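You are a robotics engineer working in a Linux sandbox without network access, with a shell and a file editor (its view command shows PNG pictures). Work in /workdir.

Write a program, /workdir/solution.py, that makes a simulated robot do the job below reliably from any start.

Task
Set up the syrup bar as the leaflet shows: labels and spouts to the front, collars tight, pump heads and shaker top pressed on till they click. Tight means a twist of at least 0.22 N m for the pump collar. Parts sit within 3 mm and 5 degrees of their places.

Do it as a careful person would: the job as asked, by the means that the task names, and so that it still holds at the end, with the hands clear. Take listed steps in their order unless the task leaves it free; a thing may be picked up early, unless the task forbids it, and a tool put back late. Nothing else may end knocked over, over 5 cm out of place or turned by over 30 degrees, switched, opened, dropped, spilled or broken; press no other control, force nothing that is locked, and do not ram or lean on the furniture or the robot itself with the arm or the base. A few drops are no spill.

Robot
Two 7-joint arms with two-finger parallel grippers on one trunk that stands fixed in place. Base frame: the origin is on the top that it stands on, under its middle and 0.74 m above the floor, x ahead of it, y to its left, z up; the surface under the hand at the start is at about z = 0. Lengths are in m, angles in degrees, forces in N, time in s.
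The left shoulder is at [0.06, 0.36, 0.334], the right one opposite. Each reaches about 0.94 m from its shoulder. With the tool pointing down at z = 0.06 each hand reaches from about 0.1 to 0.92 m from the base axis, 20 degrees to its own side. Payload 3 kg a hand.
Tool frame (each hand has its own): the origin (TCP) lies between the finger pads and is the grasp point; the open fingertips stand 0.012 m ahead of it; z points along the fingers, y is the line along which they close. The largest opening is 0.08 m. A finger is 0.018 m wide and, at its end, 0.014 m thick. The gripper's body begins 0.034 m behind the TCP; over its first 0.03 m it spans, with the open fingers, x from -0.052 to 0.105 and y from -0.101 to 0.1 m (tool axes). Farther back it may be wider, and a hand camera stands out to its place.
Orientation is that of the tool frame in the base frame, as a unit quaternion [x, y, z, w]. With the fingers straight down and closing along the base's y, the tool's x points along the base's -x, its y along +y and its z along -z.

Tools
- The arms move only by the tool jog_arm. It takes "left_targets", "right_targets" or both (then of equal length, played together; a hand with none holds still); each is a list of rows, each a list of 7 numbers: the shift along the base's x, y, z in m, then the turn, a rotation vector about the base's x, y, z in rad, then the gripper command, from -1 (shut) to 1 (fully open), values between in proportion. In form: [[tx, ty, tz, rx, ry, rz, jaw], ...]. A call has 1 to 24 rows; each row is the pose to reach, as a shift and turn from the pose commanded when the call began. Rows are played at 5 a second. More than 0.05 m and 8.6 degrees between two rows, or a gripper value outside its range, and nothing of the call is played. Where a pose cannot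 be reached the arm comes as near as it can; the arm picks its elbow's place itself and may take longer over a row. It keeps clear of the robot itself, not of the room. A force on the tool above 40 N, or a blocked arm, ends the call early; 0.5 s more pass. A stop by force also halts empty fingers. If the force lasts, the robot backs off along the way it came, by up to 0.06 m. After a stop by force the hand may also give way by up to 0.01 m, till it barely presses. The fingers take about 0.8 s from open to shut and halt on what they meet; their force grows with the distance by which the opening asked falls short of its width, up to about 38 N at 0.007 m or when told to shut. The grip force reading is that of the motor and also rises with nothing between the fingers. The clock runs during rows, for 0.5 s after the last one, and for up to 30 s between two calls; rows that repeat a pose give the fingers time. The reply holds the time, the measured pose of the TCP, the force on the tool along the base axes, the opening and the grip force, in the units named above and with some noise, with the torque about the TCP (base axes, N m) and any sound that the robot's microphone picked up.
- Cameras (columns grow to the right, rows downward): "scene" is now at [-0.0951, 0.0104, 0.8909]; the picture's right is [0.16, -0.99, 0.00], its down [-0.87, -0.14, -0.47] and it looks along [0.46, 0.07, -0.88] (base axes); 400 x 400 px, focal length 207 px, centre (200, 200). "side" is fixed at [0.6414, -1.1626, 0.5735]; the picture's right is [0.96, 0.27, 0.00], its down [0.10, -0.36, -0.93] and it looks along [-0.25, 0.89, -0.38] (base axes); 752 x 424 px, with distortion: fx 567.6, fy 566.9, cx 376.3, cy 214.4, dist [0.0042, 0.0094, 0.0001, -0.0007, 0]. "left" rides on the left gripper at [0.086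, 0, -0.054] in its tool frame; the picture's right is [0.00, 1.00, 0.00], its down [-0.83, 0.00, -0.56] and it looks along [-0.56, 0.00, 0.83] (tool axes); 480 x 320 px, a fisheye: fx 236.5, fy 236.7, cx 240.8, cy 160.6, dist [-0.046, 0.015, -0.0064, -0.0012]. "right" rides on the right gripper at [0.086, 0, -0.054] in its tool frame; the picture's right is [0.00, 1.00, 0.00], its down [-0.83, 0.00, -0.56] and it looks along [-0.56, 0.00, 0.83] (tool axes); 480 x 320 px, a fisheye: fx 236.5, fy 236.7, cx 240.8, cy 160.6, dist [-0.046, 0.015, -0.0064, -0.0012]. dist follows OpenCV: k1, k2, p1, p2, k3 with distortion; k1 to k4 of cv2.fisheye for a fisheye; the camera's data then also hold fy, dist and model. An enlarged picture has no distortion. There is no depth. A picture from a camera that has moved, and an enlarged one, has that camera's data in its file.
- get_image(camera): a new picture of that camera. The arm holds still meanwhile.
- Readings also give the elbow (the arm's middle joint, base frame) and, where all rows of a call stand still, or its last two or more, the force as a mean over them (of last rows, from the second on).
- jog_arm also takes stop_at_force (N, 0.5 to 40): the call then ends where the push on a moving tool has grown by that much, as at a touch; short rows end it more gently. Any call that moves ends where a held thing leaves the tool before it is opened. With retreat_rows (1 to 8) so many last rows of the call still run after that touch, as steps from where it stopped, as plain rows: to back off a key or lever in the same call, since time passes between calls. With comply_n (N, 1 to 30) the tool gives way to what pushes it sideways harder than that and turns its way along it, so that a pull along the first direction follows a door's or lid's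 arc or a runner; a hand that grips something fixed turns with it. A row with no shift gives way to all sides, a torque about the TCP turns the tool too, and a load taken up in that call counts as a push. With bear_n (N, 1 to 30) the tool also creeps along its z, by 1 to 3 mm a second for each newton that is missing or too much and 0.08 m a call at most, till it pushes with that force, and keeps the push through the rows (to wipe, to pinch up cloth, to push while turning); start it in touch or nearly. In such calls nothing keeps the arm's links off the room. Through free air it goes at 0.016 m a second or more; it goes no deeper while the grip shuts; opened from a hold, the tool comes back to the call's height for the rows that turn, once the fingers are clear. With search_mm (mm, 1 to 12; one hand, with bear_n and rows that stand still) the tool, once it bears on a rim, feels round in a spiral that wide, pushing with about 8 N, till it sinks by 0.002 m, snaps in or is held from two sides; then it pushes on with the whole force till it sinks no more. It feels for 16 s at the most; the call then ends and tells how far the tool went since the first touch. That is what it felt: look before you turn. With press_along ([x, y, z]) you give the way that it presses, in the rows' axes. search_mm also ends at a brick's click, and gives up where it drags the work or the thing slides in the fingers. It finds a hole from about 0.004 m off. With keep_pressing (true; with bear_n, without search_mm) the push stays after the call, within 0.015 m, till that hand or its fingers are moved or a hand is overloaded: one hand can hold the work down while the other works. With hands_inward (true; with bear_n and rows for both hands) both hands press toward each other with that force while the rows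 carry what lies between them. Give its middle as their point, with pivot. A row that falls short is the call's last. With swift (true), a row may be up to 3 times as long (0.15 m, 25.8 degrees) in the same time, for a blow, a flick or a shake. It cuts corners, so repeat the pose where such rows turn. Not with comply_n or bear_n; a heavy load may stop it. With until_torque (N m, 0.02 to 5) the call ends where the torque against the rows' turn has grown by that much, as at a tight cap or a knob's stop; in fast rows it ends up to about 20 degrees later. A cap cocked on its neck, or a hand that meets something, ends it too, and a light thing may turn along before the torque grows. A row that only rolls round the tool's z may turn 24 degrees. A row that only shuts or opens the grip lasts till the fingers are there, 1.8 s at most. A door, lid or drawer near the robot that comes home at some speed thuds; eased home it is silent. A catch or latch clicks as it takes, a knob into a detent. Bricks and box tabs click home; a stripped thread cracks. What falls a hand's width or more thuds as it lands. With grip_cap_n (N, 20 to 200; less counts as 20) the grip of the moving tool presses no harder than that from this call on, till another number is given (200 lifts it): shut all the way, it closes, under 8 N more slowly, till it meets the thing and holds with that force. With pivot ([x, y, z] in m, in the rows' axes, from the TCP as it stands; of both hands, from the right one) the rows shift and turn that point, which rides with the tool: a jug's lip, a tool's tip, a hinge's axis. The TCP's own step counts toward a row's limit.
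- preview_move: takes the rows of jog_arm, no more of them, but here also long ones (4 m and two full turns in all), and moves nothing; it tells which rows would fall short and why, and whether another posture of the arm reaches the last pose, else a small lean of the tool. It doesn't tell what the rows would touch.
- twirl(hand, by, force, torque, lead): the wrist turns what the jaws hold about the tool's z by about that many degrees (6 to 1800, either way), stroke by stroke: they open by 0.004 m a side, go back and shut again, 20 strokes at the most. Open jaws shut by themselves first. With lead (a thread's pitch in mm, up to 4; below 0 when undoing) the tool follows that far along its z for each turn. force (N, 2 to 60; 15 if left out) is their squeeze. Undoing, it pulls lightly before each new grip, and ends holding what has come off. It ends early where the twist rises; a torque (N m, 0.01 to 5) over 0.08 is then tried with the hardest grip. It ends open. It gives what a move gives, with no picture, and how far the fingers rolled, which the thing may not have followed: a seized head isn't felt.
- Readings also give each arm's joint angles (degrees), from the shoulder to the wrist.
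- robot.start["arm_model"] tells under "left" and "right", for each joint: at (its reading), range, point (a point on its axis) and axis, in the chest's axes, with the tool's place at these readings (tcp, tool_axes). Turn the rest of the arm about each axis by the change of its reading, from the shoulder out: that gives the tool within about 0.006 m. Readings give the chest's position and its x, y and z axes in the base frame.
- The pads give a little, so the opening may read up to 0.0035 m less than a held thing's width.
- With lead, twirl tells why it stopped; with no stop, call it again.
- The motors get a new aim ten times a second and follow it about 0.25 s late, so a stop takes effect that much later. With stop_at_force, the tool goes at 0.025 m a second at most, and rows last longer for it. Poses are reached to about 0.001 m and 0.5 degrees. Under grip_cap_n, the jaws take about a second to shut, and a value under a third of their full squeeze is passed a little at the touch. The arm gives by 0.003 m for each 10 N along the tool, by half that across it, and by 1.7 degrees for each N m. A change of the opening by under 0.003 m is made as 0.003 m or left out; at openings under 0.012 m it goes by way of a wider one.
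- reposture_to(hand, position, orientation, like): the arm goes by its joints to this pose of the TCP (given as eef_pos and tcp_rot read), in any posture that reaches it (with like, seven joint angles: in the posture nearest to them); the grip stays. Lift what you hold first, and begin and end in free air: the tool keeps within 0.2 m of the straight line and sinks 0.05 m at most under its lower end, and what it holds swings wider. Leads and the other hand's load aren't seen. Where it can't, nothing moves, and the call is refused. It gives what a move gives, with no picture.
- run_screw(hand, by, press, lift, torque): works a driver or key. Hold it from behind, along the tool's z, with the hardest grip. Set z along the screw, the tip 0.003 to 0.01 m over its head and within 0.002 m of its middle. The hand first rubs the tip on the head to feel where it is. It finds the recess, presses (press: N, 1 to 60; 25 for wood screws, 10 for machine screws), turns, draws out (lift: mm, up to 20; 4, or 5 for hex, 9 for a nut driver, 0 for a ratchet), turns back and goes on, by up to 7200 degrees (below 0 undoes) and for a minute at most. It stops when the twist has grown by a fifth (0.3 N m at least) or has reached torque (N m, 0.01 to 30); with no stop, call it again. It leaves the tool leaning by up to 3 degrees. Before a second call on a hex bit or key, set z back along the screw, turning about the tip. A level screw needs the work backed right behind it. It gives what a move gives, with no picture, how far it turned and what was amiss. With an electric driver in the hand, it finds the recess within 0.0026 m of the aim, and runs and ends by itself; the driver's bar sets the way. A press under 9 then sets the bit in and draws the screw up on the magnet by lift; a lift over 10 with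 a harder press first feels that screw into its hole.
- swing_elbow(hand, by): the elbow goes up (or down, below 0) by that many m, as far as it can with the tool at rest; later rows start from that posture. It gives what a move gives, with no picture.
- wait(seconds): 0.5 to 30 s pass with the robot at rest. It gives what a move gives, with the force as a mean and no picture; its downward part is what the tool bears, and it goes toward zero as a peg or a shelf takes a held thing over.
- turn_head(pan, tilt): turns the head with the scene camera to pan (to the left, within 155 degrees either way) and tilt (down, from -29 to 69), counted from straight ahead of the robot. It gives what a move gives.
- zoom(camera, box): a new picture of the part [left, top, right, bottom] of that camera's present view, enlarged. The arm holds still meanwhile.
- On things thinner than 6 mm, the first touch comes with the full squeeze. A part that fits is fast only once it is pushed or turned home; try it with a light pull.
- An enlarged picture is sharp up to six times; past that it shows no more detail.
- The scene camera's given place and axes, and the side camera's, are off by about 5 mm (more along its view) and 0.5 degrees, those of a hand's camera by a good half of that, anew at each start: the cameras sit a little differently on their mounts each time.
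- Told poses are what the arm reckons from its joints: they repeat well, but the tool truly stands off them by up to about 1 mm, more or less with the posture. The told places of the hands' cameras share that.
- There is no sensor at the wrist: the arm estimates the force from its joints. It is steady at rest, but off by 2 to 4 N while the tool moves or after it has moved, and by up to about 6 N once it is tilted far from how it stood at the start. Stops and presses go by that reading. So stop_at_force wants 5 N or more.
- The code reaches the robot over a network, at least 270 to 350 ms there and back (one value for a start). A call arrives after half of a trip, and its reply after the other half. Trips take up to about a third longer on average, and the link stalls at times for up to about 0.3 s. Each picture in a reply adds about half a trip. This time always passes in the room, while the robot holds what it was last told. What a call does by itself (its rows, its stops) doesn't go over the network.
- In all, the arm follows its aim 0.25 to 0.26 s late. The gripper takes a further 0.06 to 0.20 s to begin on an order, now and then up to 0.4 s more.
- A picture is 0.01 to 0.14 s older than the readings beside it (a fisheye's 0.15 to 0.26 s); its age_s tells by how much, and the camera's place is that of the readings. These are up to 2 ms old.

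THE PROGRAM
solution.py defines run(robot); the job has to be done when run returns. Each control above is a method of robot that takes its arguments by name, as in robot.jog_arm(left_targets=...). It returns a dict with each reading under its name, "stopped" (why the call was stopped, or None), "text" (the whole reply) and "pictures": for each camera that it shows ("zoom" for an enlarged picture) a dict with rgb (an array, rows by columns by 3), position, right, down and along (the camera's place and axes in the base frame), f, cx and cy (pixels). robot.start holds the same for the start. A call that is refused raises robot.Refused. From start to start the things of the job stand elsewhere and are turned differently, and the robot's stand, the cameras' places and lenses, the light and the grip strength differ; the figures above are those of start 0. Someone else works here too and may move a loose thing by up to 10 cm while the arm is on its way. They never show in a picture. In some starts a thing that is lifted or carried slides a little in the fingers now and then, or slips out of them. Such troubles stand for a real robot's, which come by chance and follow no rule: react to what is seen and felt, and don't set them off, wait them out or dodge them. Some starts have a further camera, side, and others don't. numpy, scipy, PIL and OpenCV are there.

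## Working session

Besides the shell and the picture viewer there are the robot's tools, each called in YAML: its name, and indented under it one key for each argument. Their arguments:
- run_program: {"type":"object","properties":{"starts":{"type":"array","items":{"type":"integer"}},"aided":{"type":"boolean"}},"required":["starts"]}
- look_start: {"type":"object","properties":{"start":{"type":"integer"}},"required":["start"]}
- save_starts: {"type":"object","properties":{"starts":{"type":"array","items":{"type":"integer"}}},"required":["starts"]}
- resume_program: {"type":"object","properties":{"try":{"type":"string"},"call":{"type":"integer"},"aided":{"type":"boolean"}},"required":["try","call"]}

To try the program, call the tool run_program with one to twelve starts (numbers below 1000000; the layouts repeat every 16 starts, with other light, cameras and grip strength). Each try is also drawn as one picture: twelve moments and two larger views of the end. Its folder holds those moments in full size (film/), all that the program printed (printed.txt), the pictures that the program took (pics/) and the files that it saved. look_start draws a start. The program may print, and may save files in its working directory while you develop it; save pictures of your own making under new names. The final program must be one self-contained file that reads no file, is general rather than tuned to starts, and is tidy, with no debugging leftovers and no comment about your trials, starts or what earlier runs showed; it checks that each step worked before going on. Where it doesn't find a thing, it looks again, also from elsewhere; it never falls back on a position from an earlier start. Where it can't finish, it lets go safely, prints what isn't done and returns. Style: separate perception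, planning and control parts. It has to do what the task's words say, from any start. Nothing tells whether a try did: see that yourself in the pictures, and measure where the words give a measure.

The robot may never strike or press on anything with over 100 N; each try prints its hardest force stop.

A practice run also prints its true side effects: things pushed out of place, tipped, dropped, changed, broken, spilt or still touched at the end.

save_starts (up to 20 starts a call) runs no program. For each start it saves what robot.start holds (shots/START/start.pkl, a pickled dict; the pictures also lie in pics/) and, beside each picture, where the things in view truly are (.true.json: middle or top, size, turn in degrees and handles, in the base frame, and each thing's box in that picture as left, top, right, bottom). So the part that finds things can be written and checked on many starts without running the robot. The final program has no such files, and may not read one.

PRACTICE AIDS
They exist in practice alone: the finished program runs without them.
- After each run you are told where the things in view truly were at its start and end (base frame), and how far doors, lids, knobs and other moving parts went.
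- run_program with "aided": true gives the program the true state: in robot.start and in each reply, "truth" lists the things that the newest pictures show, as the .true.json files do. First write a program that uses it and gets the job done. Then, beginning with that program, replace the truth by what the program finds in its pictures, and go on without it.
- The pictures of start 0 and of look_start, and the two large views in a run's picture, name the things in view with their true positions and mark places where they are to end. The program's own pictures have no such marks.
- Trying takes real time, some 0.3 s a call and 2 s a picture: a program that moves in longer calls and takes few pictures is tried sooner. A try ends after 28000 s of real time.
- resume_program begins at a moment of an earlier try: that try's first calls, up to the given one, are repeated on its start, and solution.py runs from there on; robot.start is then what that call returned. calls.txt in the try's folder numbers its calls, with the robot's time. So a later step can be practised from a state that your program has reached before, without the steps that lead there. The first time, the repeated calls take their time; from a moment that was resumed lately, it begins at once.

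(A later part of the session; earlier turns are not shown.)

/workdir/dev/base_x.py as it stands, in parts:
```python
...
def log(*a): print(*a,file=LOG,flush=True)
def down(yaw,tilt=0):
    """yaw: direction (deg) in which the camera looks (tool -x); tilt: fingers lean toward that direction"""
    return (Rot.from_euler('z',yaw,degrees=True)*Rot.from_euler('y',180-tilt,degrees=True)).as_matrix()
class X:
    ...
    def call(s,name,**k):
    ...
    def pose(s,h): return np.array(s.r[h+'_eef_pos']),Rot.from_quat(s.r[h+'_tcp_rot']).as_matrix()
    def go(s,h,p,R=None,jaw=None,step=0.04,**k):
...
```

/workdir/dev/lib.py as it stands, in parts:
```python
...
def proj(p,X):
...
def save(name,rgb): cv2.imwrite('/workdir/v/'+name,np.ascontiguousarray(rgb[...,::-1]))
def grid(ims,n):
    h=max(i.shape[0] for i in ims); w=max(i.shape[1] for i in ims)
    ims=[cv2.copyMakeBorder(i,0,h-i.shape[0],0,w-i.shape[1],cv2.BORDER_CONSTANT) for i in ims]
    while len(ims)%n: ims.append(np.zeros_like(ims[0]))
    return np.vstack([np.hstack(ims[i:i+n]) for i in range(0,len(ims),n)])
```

View /workdir/v/a.png

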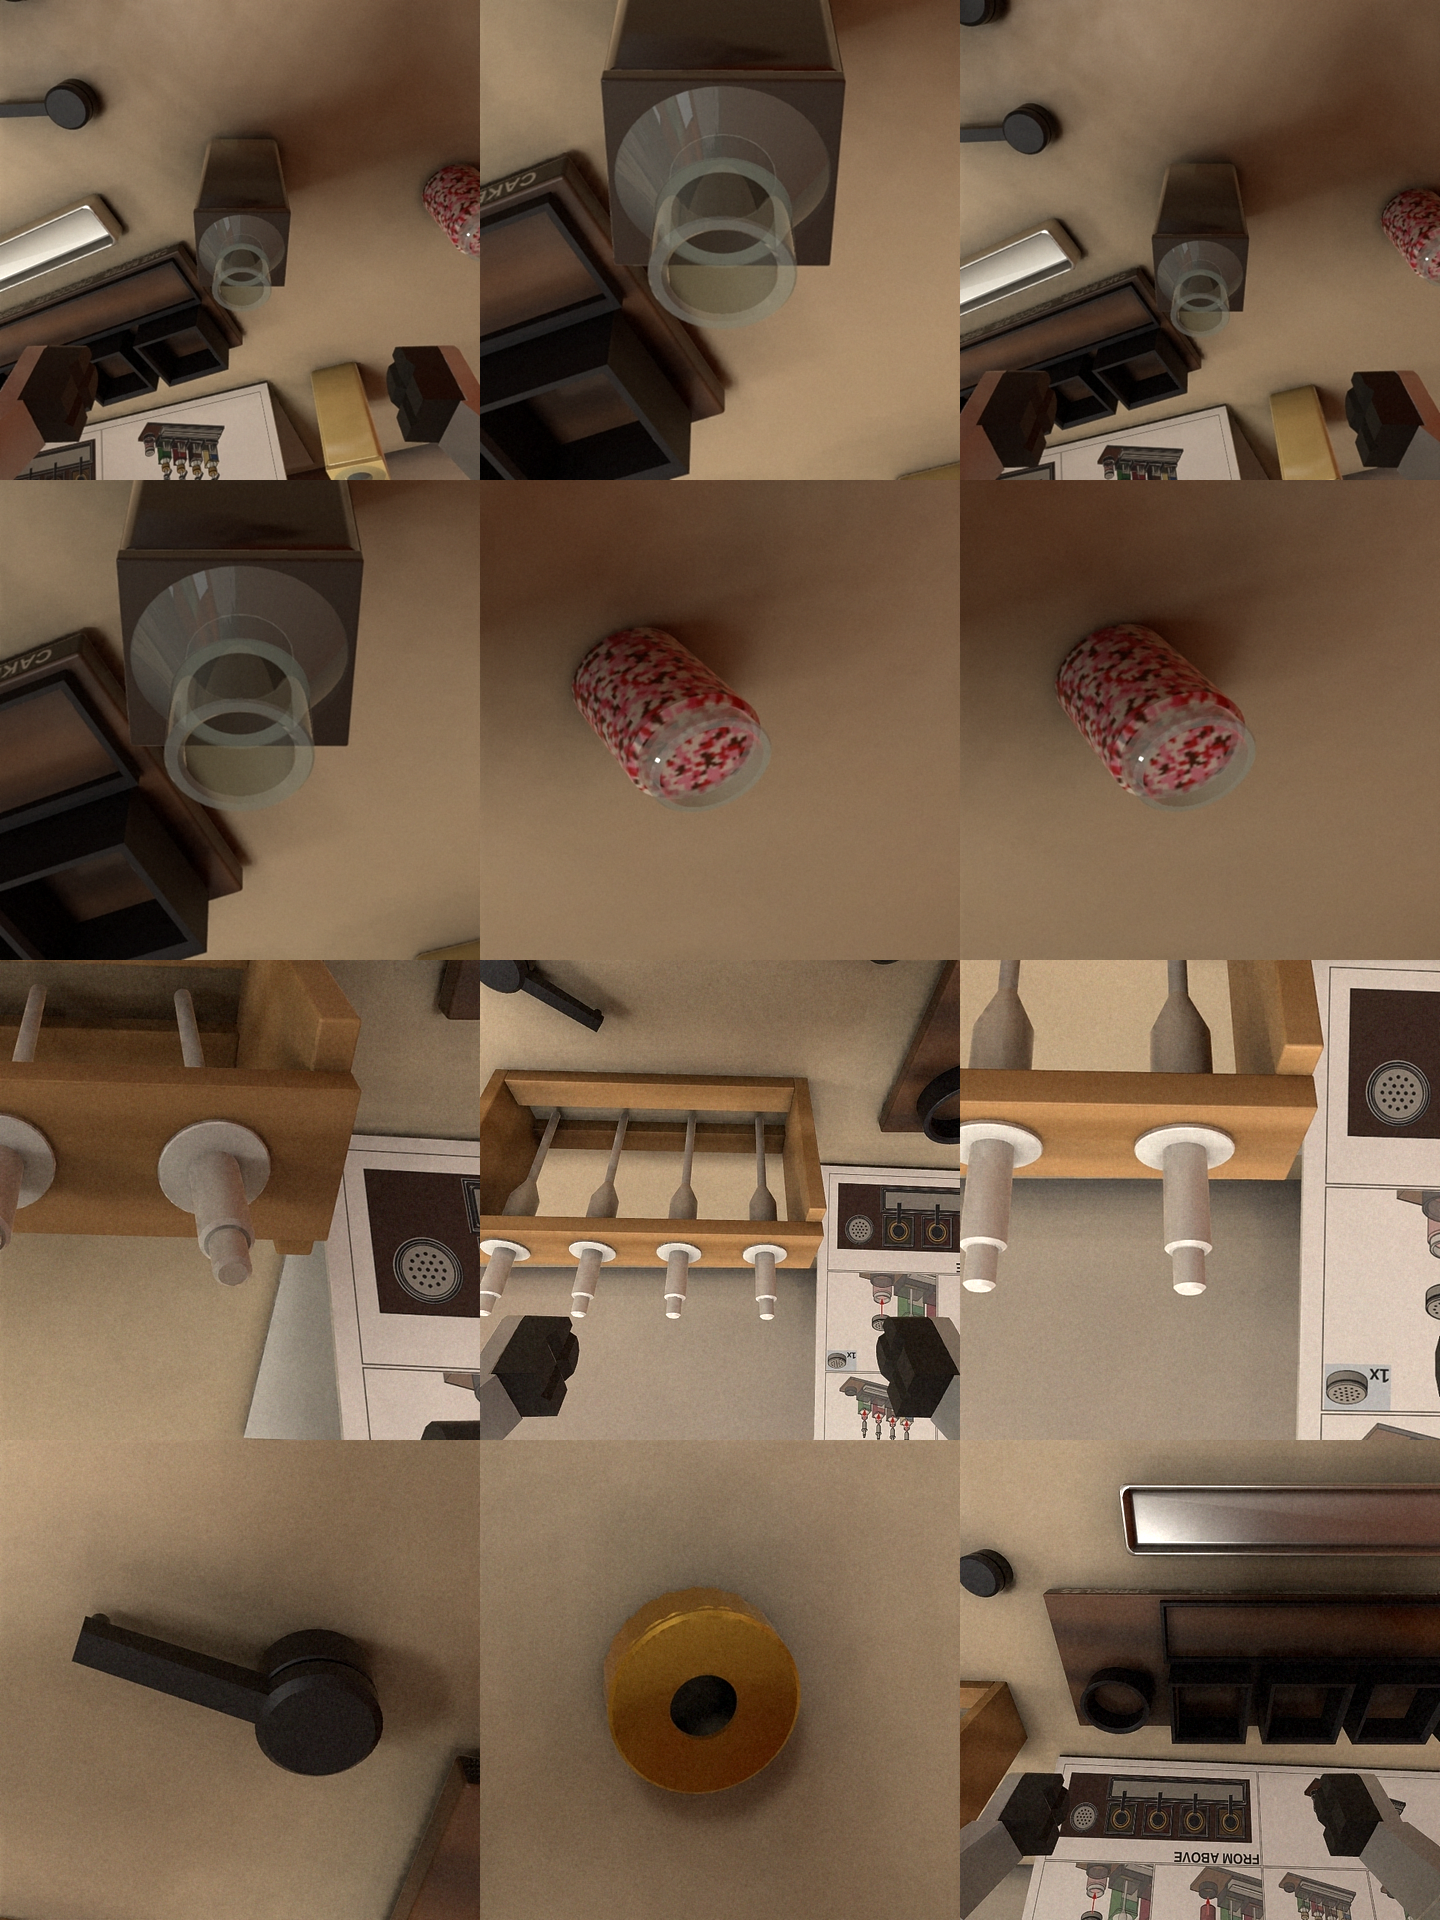

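```bash
cd /workdir; cat > dev/kin0.py <<'EOF'
import numpy as np
DH=[(0,0.333,0),(0,0,-90),(0,0.316,90),(0.0825,0,90),(-0.0825,0.384,-90),(0,0,90),(0.088,0,90)]
def toq(hand,rd):
    rd=np.radians(np.array(rd,float)); m=-1 if hand=='left' else 1
    return np.array([m*rd[0],rd[1],m*rd[2],-rd[3],m*rd[4],np.pi-rd[5],m*rd[6]])
def frames(hand,rd):
    q=toq(hand,rd); T=np.eye(4); T[:3,3]=[0.06,0.36 if hand=='left' else -0.36,0.001]; out=[T]
    for (a,d,al),t in zip(DH,q):
        al=np.radians(al); ca,sa,c,s=np.cos(al),np.sin(al),np.cos(t),np.sin(t)
        T=T@np.array([[c,-s,0,a],[s*ca,c*ca,-sa,-d*sa],[s*sa,c*sa,ca,d*ca],[0,0,0,1]]); out.append(T)
    out.append(T@np.array([[-1,0,0,0],[0,-1,0,0],[0,0,1,0.207],[0,0,0,1]]))
    return out
EOF
python3 -c "
import sys; sys.path.insert(0,'dev')
from lib import *; from kin0 import *
np.set_printoptions(precision=4,suppress=True)
ims=[]
for s in (0,2,3,9):
    d=pickle.load(open(f'shots/{s}/start.pkl','rb'))
    for h in('left','right'):
        F=frames(h,d['arm_model'][h]['at']); print(F[-1][:3,3]-d[h+'_eef_pos'],F[-1][:3,0],F[4][:3,3]-d[h+'_elbow'])
    p=d['pictures']['side']; im=np.clip(p['rgb']*1.5,0,255).astype(np.uint8)
    for z in np.arange(0,0.95,0.1):
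        for x in (0,-0.1):
            u,v=proj(p,[x,0,z]); cv2.circle(im,(int(u),int(v)),2,(0,255,0),-1)
    ims.append(im); print(p['position'])
save('a.png',grid(ims,2))
"
```

```text
[ 0. -0.  0.] [-1.     -0.0003 -0.0002] [ 0.0003  0.0004 -0.0002]
[-0.0002 -0.0001 -0.0002] [-1.     -0.0002 -0.0002] [ 0.0002  0.0003 -0.0002]
[ 0.6414 -1.1626  0.5735]
[ 0.0002 -0.0001  0.0001] [-1.      0.0017  0.0012] [ 0.0003 -0.0005 -0.0001]
[-0.     -0.0003  0.0002] [-1.     -0.0003  0.0001] [ 0.0005 -0.0002 -0.0004]
[ 0.4274 -0.7671  0.4635]
[-0.0001 -0.0002  0.    ] [-1.     -0.002   0.0004] [-0.0004 -0.0001  0.0003]
[-0.0001 -0.0001 -0.    ] [-1.      0.003   0.0006] [-0.0003  0.0002  0.0005]
[ 0.0791 -1.0629  0.4378]
[-0.0001  0.0002 -0.0001] [-1.      0.0005  0.0009] [ 0.0006  0.0001 -0.0005]
[ 0.0002 -0.      0.0001] [-1.     -0.0014  0.0002] [-0.0001 -0.0005 -0.0002]
[ 0.1955 -1.2805  0.6265]
```

View /workdir/v/a.png

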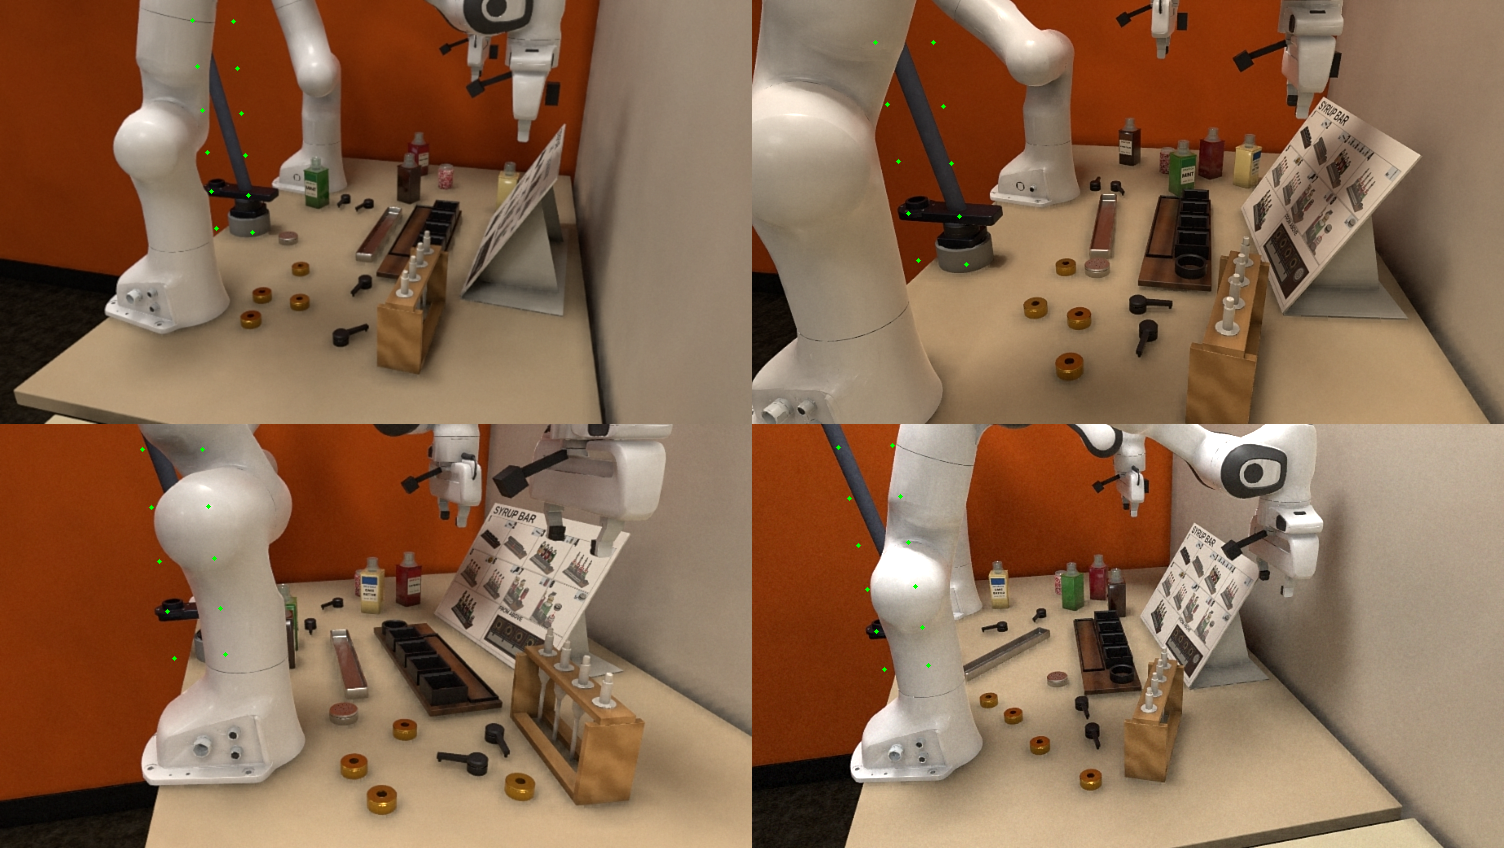

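```bash
cd /workdir; cat > dev/kin1.py <<'EOF'
DH = [(0, 0.333, 0), (0, 0, -90), (0, 0.316, 90), (0.0825, 0, 90), (-0.0825, 0.384, -90), (0, 0, 90), (0.088, 0, 90)]
FLANGE = np.array([[-1, 0, 0, 0], [0, -1, 0, 0], [0, 0, 1, 0.207], [0, 0, 0, 1.0]])
def link(i, q):
    a, d, alpha = DH[i]
    ca, sa = round(np.cos(np.radians(alpha))), round(np.sin(np.radians(alpha)))
    c, s = np.cos(q), np.sin(q)
    T = np.zeros(np.shape(q) + (4, 4))
    T[..., 0, 0], T[..., 0, 1], T[..., 0, 3] = c, -s, a
    T[..., 1, 0], T[..., 1, 1], T[..., 1, 2], T[..., 1, 3] = s * ca, c * ca, -sa, -d * sa
    T[..., 2, 0], T[..., 2, 1], T[..., 2, 2], T[..., 2, 3] = s * sa, c * sa, ca, d * ca
    T[..., 3, 3] = 1
    return T
class Kin:
    def __init__(self, hand, model):
        m = -1 if hand == 'left' else 1
        self.sign = np.array([m, 1, m, -1, m, -1, m]); self.zero = np.array([0, 0, 0, 0, 0, np.pi, 0])
        self.base = np.eye(4); self.base[:3, 3] = [0.06, -0.36 * m, 0.001]
        self.lo, self.hi = np.sort(self.angles(np.array(model['range']).T), axis=0)
    def angles(self, rd): return np.radians(rd) * self.sign + self.zero
    def readings(self, q): return np.degrees((q - self.zero) * self.sign)
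    def frames(self, q):
        T = np.broadcast_to(self.base, q.shape[:-1] + (4, 4)); out = [T]
        for i in range(7):
            T = T @ link(i, q[..., i]); out.append(T)
        return np.stack(out + [T @ FLANGE], -3)
    def jacobian(self, F):
        z = F[..., 1:8, :3, 2]; r = F[..., 8:, :3, 3] - F[..., 1:8, :3, 3]
        return np.swapaxes(np.concatenate([np.cross(z, r), z], -1), -1, -2)
    def postures(self, T, n=165):
        q7 = np.linspace(self.lo[6], self.hi[6], n)
        T6 = np.linalg.inv(self.base) @ T @ np.linalg.inv(FLANGE) @ np.linalg.inv(link(6, q7))
        v = np.einsum('nji,nj->ni', T6[:, :3, :3], [0, 0, DH[0][1]] - T6[:, :3, 3])
        e, up, fore = DH[3][0], DH[2][1], DH[4][1]
        a, b = np.hypot(e, up), np.hypot(e, fore)
        with np.errstate(invalid='ignore'):
            q4 = np.arccos((a * a + b * b - (v * v).sum(1)) / (2 * a * b)) - np.pi - np.arctan(e / up) - np.arctan(e / fore)
            s = np.linalg.inv(link(3, q4) @ link(4, 0 * q4)) @ [0, 0, -up, 1]
            out = []
            for branch in (1, -1):
                q6 = np.arctan2(v[:, 0], v[:, 1]) + branch * np.arccos(s[:, 2] / np.hypot(v[:, 0], v[:, 1]))
                w = np.einsum('nij,nj->ni', link(5, q6)[:, :3, :3], v)
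                q5 = np.arctan2(s[:, 1], s[:, 0]) - np.arctan2(w[:, 1], w[:, 0])
                R = T6[:, :3, :3] @ np.swapaxes((link(3, q4) @ link(4, q5) @ link(5, q6))[:, :3, :3], 1, 2)
                for k in (1, -1):
                    out.append(np.stack([np.arctan2(k * R[:, 1, 2], k * R[:, 0, 2]), k * np.arccos(R[:, 2, 2]),
                                         np.arctan2(k * R[:, 2, 1], -k * R[:, 2, 0]), q4, q5, q6, q7], 1))
            q = np.concatenate(out); q = (q - self.lo) % (2 * np.pi) + self.lo
            return q[(q <= self.hi).all(1)]
    def follow(self, q, T, n=20):
        F0=self.frames(q)[-1]; w=Rot.from_matrix(T[:3,:3]@F0[:3,:3].T).as_rotvec()
        for k in range(1,n+3):
            t=min(1,k/n); F=self.frames(q)
            e=np.r_[F0[:3,3]+(T[:3,3]-F0[:3,3])*t-F[-1,:3,3],(Rot.from_rotvec(w*t)*Rot.from_matrix(F0[:3,:3]@F[-1,:3,:3].T)).as_rotvec()]
            q=q+np.linalg.pinv(self.jacobian(F))@e
        return q
def TT(p,R):
    T=np.eye(4); T[:3,:3]=R; T[:3,3]=p; return T
EOF
cat dev/base_x.py dev/kin1.py > solution.py; cat >> solution.py <<'EOF'
def run(robot):
    np.set_printoptions(precision=1,suppress=True,linewidth=200)
    x=X(robot); K={h:Kin(h,robot.start['arm_model'][h]) for h in('left','right')}
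    def q(h): return K[h].angles(x.r[h+'_joint angles'])
    def jog(h,p,R=None):
        q0=q(h); t=x.r['time_s']; x.go(h,p,R); T=TT(*x.pose(h))
        log('JOG',h,p,'got',K[h].readings(q(h)),'pred',K[h].readings(K[h].follow(q0,T)),'err mm',(x.pose(h)[0]-p)*1000,x.r['stopped'])
    def rep(h,p,R,like):
        Q=K[h].postures(TT(p,R))
        if not len(Q): log('REP none',p); return
        b=Q[np.argmin(np.linalg.norm(Q-K[h].angles(like),axis=1))]; t=x.r['time_s']; q0=q(h)
        try:
            r=x.call('reposture_to',hand=h,position=list(p),orientation=list(Rot.from_matrix(R).as_quat()),like=list(K[h].readings(b)))
            log('REP',h,p,'got',K[h].readings(q(h)),'want',K[h].readings(b),'dt',round(x.r['time_s']-t,1),'maxdq',np.degrees(abs(b-q0).max()).round(),'err mm',(x.pose(h)[0]-p)*1000,r['text'].split('\n')[-1][:300])
        except robot.Refused as e: log('REP refused',p,K[h].readings(b),e)
    h='right'; N=[0,0,0,120,0,60,0]
    rep(h,[0.5,-0.36,0.3],down(0),N)
    jog(h,[0.5,-0.36,0.3]); jog(h,[0.5,-0.36,0.22]); jog(h,[0.5,-0.1,0.25]); jog(h,[0.35,0.05,0.25]); jog(h,[0.35,0.05,0.25],down(60)); jog(h,[0.35,0.05,0.1],down(60));jog(h,[0.35,0.05,0.3],down(60))
    rep(h,[0.45,-0.36,0.3],down(0),[50,0,-50,120,0,60,0])
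    jog(h,[0.45,-0.36,0.3]); x.call('wait',seconds=3); jog(h,[0.45,-0.36,0.3]); jog(h,[0.45,-0.36,0.4]); jog(h,[0.45,-0.36,0.3])
    rep(h,[0.45,-0.36,0.3],down(0),[-50,-30,50,120,30,60,0])
    jog(h,[0.45,-0.36,0.3]); jog(h,[0.45,-0.36,0.4]); jog(h,[0.45,-0.36,0.3])
    rep(h,[0.45,-0.36,0.3],down(150),N)
    rep(h,[0.45,-0.36,0.3],down(-150),N)
    rep(h,[0.45,-0.36,0.3],down(0),N)
    rep(h,[0.45,-0.36,0.32],down(0),N)
    for d in ([0.002,0,0],[0.001,0,0],[-0.001,0,0],[0,0.0005,0],[0,-0.0005,0],[0,0,0.0005]):
        p0=x.pose(h)[0]; x.call('jog_arm',right_targets=[d+[0,0,0,1]]); log('SMALL',d,(x.pose(h)[0]-p0)*1000)
    h='left'
    rep(h,[0.45,0.4,0.3],down(0),N)
    rep(h,[0.45,-0.25,0.3],down(0),N)
    rep(h,[0.45,0.4,0.3],down(0),N)
    rep(h,[0.45,0.602,0.3],down(0),N)
    rep(h,[0.45,0.4,0.3],down(0),N)
EOF
```

```text
(no output)
```

run_program:
  starts: [0]
  aided: true

```text
start 0: the program ran to its end; ended at 61 s after 33 calls; force stops 1, the hardest at 58 N; side effects: none; picture: runs/005_start0/film.png
truly, at the start (base frame, m): syrup stand middle [0.432, 0.036, 0.022], turned -90.0 degrees; drip trough middle [0.323, 0.049, 0.01], turned -90.0 degrees; cake batter syrup flask middle [0.605, 0.294, 0.068], turned 87.0 degrees; pump middle [0.488, -0.254, 0.084], turned -92.0 degrees; chocolate syrup flask middle [0.335, 0.304, 0.068], turned 155.0 degrees; pump middle [0.486, -0.306, 0.084], turned -92.0 degrees; raspberry syrup flask middle [0.313, 0.541, 0.068], turned 54.0 degrees; pump middle [0.485, -0.358, 0.084], turned -92.0 degrees; mint syrup flask middle [0.101, 0.201, 0.068], turned -18.0 degrees; pump middle [0.483, -0.41, 0.084], turned -92.0 degrees; sprinkle shaker middle [0.418, 0.443, 0.034], turned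 -180.0 degrees; pump collar middle [0.208, -0.178, 0.009], turned -122.0 degrees; pump head middle [0.353, -0.217, 0.011], turned -10.0 degrees; pump collar middle [0.258, -0.303, 0.009], turned -68.0 degrees; pump head middle [0.384, -0.378, 0.011], turned 140.0 degrees; pump collar middle [0.179, -0.299, 0.009], turned -75.0 degrees
truly, at the end (base frame, m): syrup stand middle [0.432, 0.036, 0.022], turned -90.0 degrees; drip trough middle [0.323, 0.049, 0.01], turned -90.0 degrees; cake batter syrup flask middle [0.605, 0.294, 0.068], turned 87.0 degrees; pump middle [0.488, -0.254, 0.084], turned -92.0 degrees; chocolate syrup flask middle [0.335, 0.304, 0.068], turned 155.0 degrees; pump middle [0.486, -0.306, 0.084], turned -92.0 degrees; raspberry syrup flask middle [0.313, 0.541, 0.068], turned 54.0 degrees; pump middle [0.485, -0.358, 0.084], turned -92.0 degrees; mint syrup flask middle [0.101, 0.201, 0.068], turned -18.0 degrees; pump middle [0.483, -0.41, 0.084], turned -92.0 degrees; sprinkle shaker middle [0.418, 0.443, 0.034], turned -180.0 degrees; pump collar middle [0.208, -0.178, 0.009], turned -122.0 degrees; pump head middle [0.353, -0.217, 0.011], turned -10.0 degrees; pump collar middle [0.258, -0.303, 0.009], turned -68.0 degrees; pump head middle [0.384, -0.378, 0.011], turned 140.0 degrees; pump collar middle [0.179, -0.299, 0.009], turned -75.0 degrees
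```

```bash
cd /workdir; grep -E "^(JOG|REP|SMALL)" $(ls -d runs/* | tail -1)/log.txt | sed 's/  */ /g' | cut -c1-400
```

```text
REP right [0.5, -0.36, 0.3] got [ 3.7 -16.5 -3.7 141.6 -1. 54.6 0.8] want [ 3.8 -16.3 -3.7 141.4 -1.3 54.9 1. ] dt 2.0 maxdq 39.0 err mm [-0.3 -0.2 0.2] head pan, tilt: [9.1, 62.2]
JOG right [0.5, -0.36, 0.3] got [ 3.7 -16.5 -3.7 141.5 -1.1 54.7 0.9] pred [ 3.7 -16.5 -3.6 141.5 -1.1 54.8 1. ] err mm [-0.2 -0.1 0.2] None
JOG right [0.5, -0.36, 0.22] got [ 3.8 -8.3 -3.9 146.7 -0.6 41.5 0.5] pred [ 3.8 -8.4 -3.9 146.8 -0.7 41.5 0.6] err mm [ 0.7 0.1 -0.6] None
JOG right [0.5, -0.1, 0.25] got [ 17.2 -0.3 13.5 131.9 -0.1 48.3 30.9] pred [ 17.5 -0.2 13.2 131.8 -0.1 48.4 30.9] err mm [-0.3 1.1 0.2] None
JOG right [0.35, 0.05, 0.25] got [ 28.6 -2.1 26.1 133.9 1.1 47.8 54. ] pred [ 28.7 -2.1 26. 134. 1.1 47.7 54.1] err mm [-0.6 -0.9 0. ] None
JOG right [0.35, 0.05, 0.25] got [ 29.6 -1.7 25.1 133.5 0.8 48.1 -6.1] pred [ 29.7 -1.8 25. 133.5 0.8 48. -6.1] err mm [0.3 0.5 0.1] None
JOG right [0.35, 0.05, 0.1] got [ 32. 17.9 21.2 136.5 -14.2 27.8 4.9] pred [ 32.4 17.8 20.8 136.5 -14.1 27.7 4.9] err mm [ 0.1 -0.3 -0.2] None
JOG right [0.35, 0.05, 0.3] got [ 28.2 -6.4 25.9 130.2 3.6 55.5 -8. ] pred [ 28.5 -6.3 25.6 130.1 3.6 55.5 -8.1] err mm [ 0.7 -0.3 0.4] None
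REP right [0.45, -0.36, 0.3] got [ 31.9 -29.6 -30.8 149.3 -17.3 57.9 13.7] want [ 34. -30.2 -32.8 149.2 -18.7 58.4 15. ] dt 2.6 maxdq 59.0 err mm [ 0.1 -0.4 -0.2] head pan, tilt: [9.1, 62.2]
JOG right [0.45, -0.36, 0.3] got [ 31.8 -29.5 -30.7 149.2 -17.3 58. 13.8] pred [ 31.9 -29.5 -30.8 149.2 -17.3 58. 13.7] err mm [ 0.3 -0.1 -0.1] None
JOG right [0.45, -0.36, 0.3] got [ 31.9 -29.5 -30.6 149.3 -17.3 57.9 13.9] pred [ 31.9 -29.5 -30.6 149.2 -17.2 57.9 13.8] err mm [ 0.1 0.8 -0.1] None
JOG right [0.45, -0.36, 0.4] got [ 32.1 -34.6 -26.7 138.1 -15.4 74.1 13.8] pred [ 32.1 -34.6 -26.6 138.2 -15.4 74. 13.8] err mm [-0.5 -0.2 0.3] None
JOG right [0.45, -0.36, 0.3] got [ 32. -29.7 -30.8 149.2 -17.4 58.1 13.8] pred [ 31.9 -29.7 -30.7 149.3 -17.4 58.1 13.8] err mm [-0.5 0.2 0.3] None
REP right [0.45, -0.36, 0.3] got [-41.8 -33.3 39.9 148.9 24. 60. -19.5] want [-44.9 -34.5 42.7 148.6 26.1 61. -21. ] dt 3.1 maxdq 77.0 err mm [-0.4 -0.1 0. ] head pan, tilt: [9.1, 62.2]
JOG right [0.45, -0.36, 0.3] got [-41.8 -32.9 39.9 148.7 24. 60. -19.5] pred [-41.9 -32.9 40. 148.7 24. 60. -19.5] err mm [ 0.7 -0.1 -0.5] None
JOG right [0.45, -0.36, 0.4] got [-41.7 -37.8 33.9 137.7 20.9 76. -19.1] pred [-41.9 -37.9 34. 137.7 21. 76. -19.3] err mm [-0.5 -0.1 1. ] None
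JOG right [0.45, -0.36, 0.3] got [-41.5 -32.8 39.7 148.8 23.9 60. -19.2] pred [-41.6 -32.8 39.8 148.7 24. 60.1 -19.3] err mm [ 0.1 1.1 -0.8] None
REP right [0.45, -0.36, 0.3] got [ 25.6 -28.1 -24.8 149.4 -13.5 57.3 -139.5] want [ 25.8 -28.1 -25. 149.4 -13.7 57.1 -139. ] dt 3.9 maxdq 120.0 err mm [-0.3 -0.1 0.1] head pan, tilt: [9.1, 62.2]
REP right [0.45, -0.36, 0.3] got [-60. -45.5 55.2 147.3 39.2 68. 118.7] want [-59.6 -44.8 54.8 147.2 38.4 67.9 119. ] dt 7.0 maxdq 258.0 err mm [ 0.2 0. -0.4] head pan, tilt: [9.1, 62.2]
REP right [0.45, -0.36, 0.3] got [ -2.5 -25.6 2.4 149.9 1.5 55.7 -1.3] want [ -2.5 -25.6 2.4 149.8 1.2 55.8 -1. ] dt 3.8 maxdq 120.0 err mm [ 0.2 -0.1 -0.3] head pan, tilt: [9.1, 62.2]
REP right [0.45, -0.36, 0.32] got [ -2.6 -27.1 2.3 148. 1.5 59. -1.2] want [ -2.4 -27. 2.3 147.8 1.2 59.2 -1. ] dt 1.1 maxdq 3.0 err mm [-0.2 0. 0.2] head pan, tilt: [9.1, 62.2]
SMALL [0.002, 0, 0] [ 2. 0.2 -0.4]
SMALL [0.001, 0, 0] [ 1. 0. -0.2]
SMALL [-0.001, 0, 0] [-1. -0.1 0.2]
SMALL [0, 0.0005, 0] [0. 0. 0.]
SMALL [0, -0.0005, 0] [0. 0. 0.]
SMALL [0, 0, 0.0005] [0.1 0. 0.9]
REP left [0.45, 0.4, 0.3] got [ -3.8 -25.2 -1.9 149.5 -1.1 55.6 -4.8] want [ -3.7 -25.2 -2.1 149.4 -1.1 55.7 -5. ] dt 1.3 maxdq 11.0 err mm [ 0.2 -0.8 0. ] head pan, tilt: [9.1, 62.2]
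REP refused [0.45, -0.25, 0.3] [48.8 34.6 12. 74.1 -7.2 72. 61. ] it found no way there; nothing moved
REP left [0.45, 0.4, 0.3] got [ -3.8 -25.1 -2. 149.4 -1. 55.7 -5. ] want [ -3.7 -25.2 -2.1 149.4 -1.1 55.7 -5. ] dt 1.4 maxdq 0.0 err mm [ 0.4 -0.4 0.1] head pan, tilt: [9.1, 62.2]
REP left [0.45, 0.602, 0.3] got [ -9.3 -14.9 -19.6 139.3 -7.3 54.9 -24.4] want [ -9.5 -14. -21.7 138. -6.2 55.1 -27. ] dt 1.7 maxdq 22.0 err mm [ 2.5 -16.7 -0.8] stopped (left hand): the force on the tool passed its limit at 58 N (the readings are from after the stop); the commanded pose is now the measured one
REP left [0.45, 0.4, 0.3] got [ -3.3 -25.2 -2.4 149.4 -1.5 55.8 -4.6] want [ -3.7 -25.2 -2.1 149.4 -1.1 55.7 -5. ] dt 1.6 maxdq 19.0 err mm [-0.2 -0.2 -0.3] stops so far: 1, the hardest at 58 N
```

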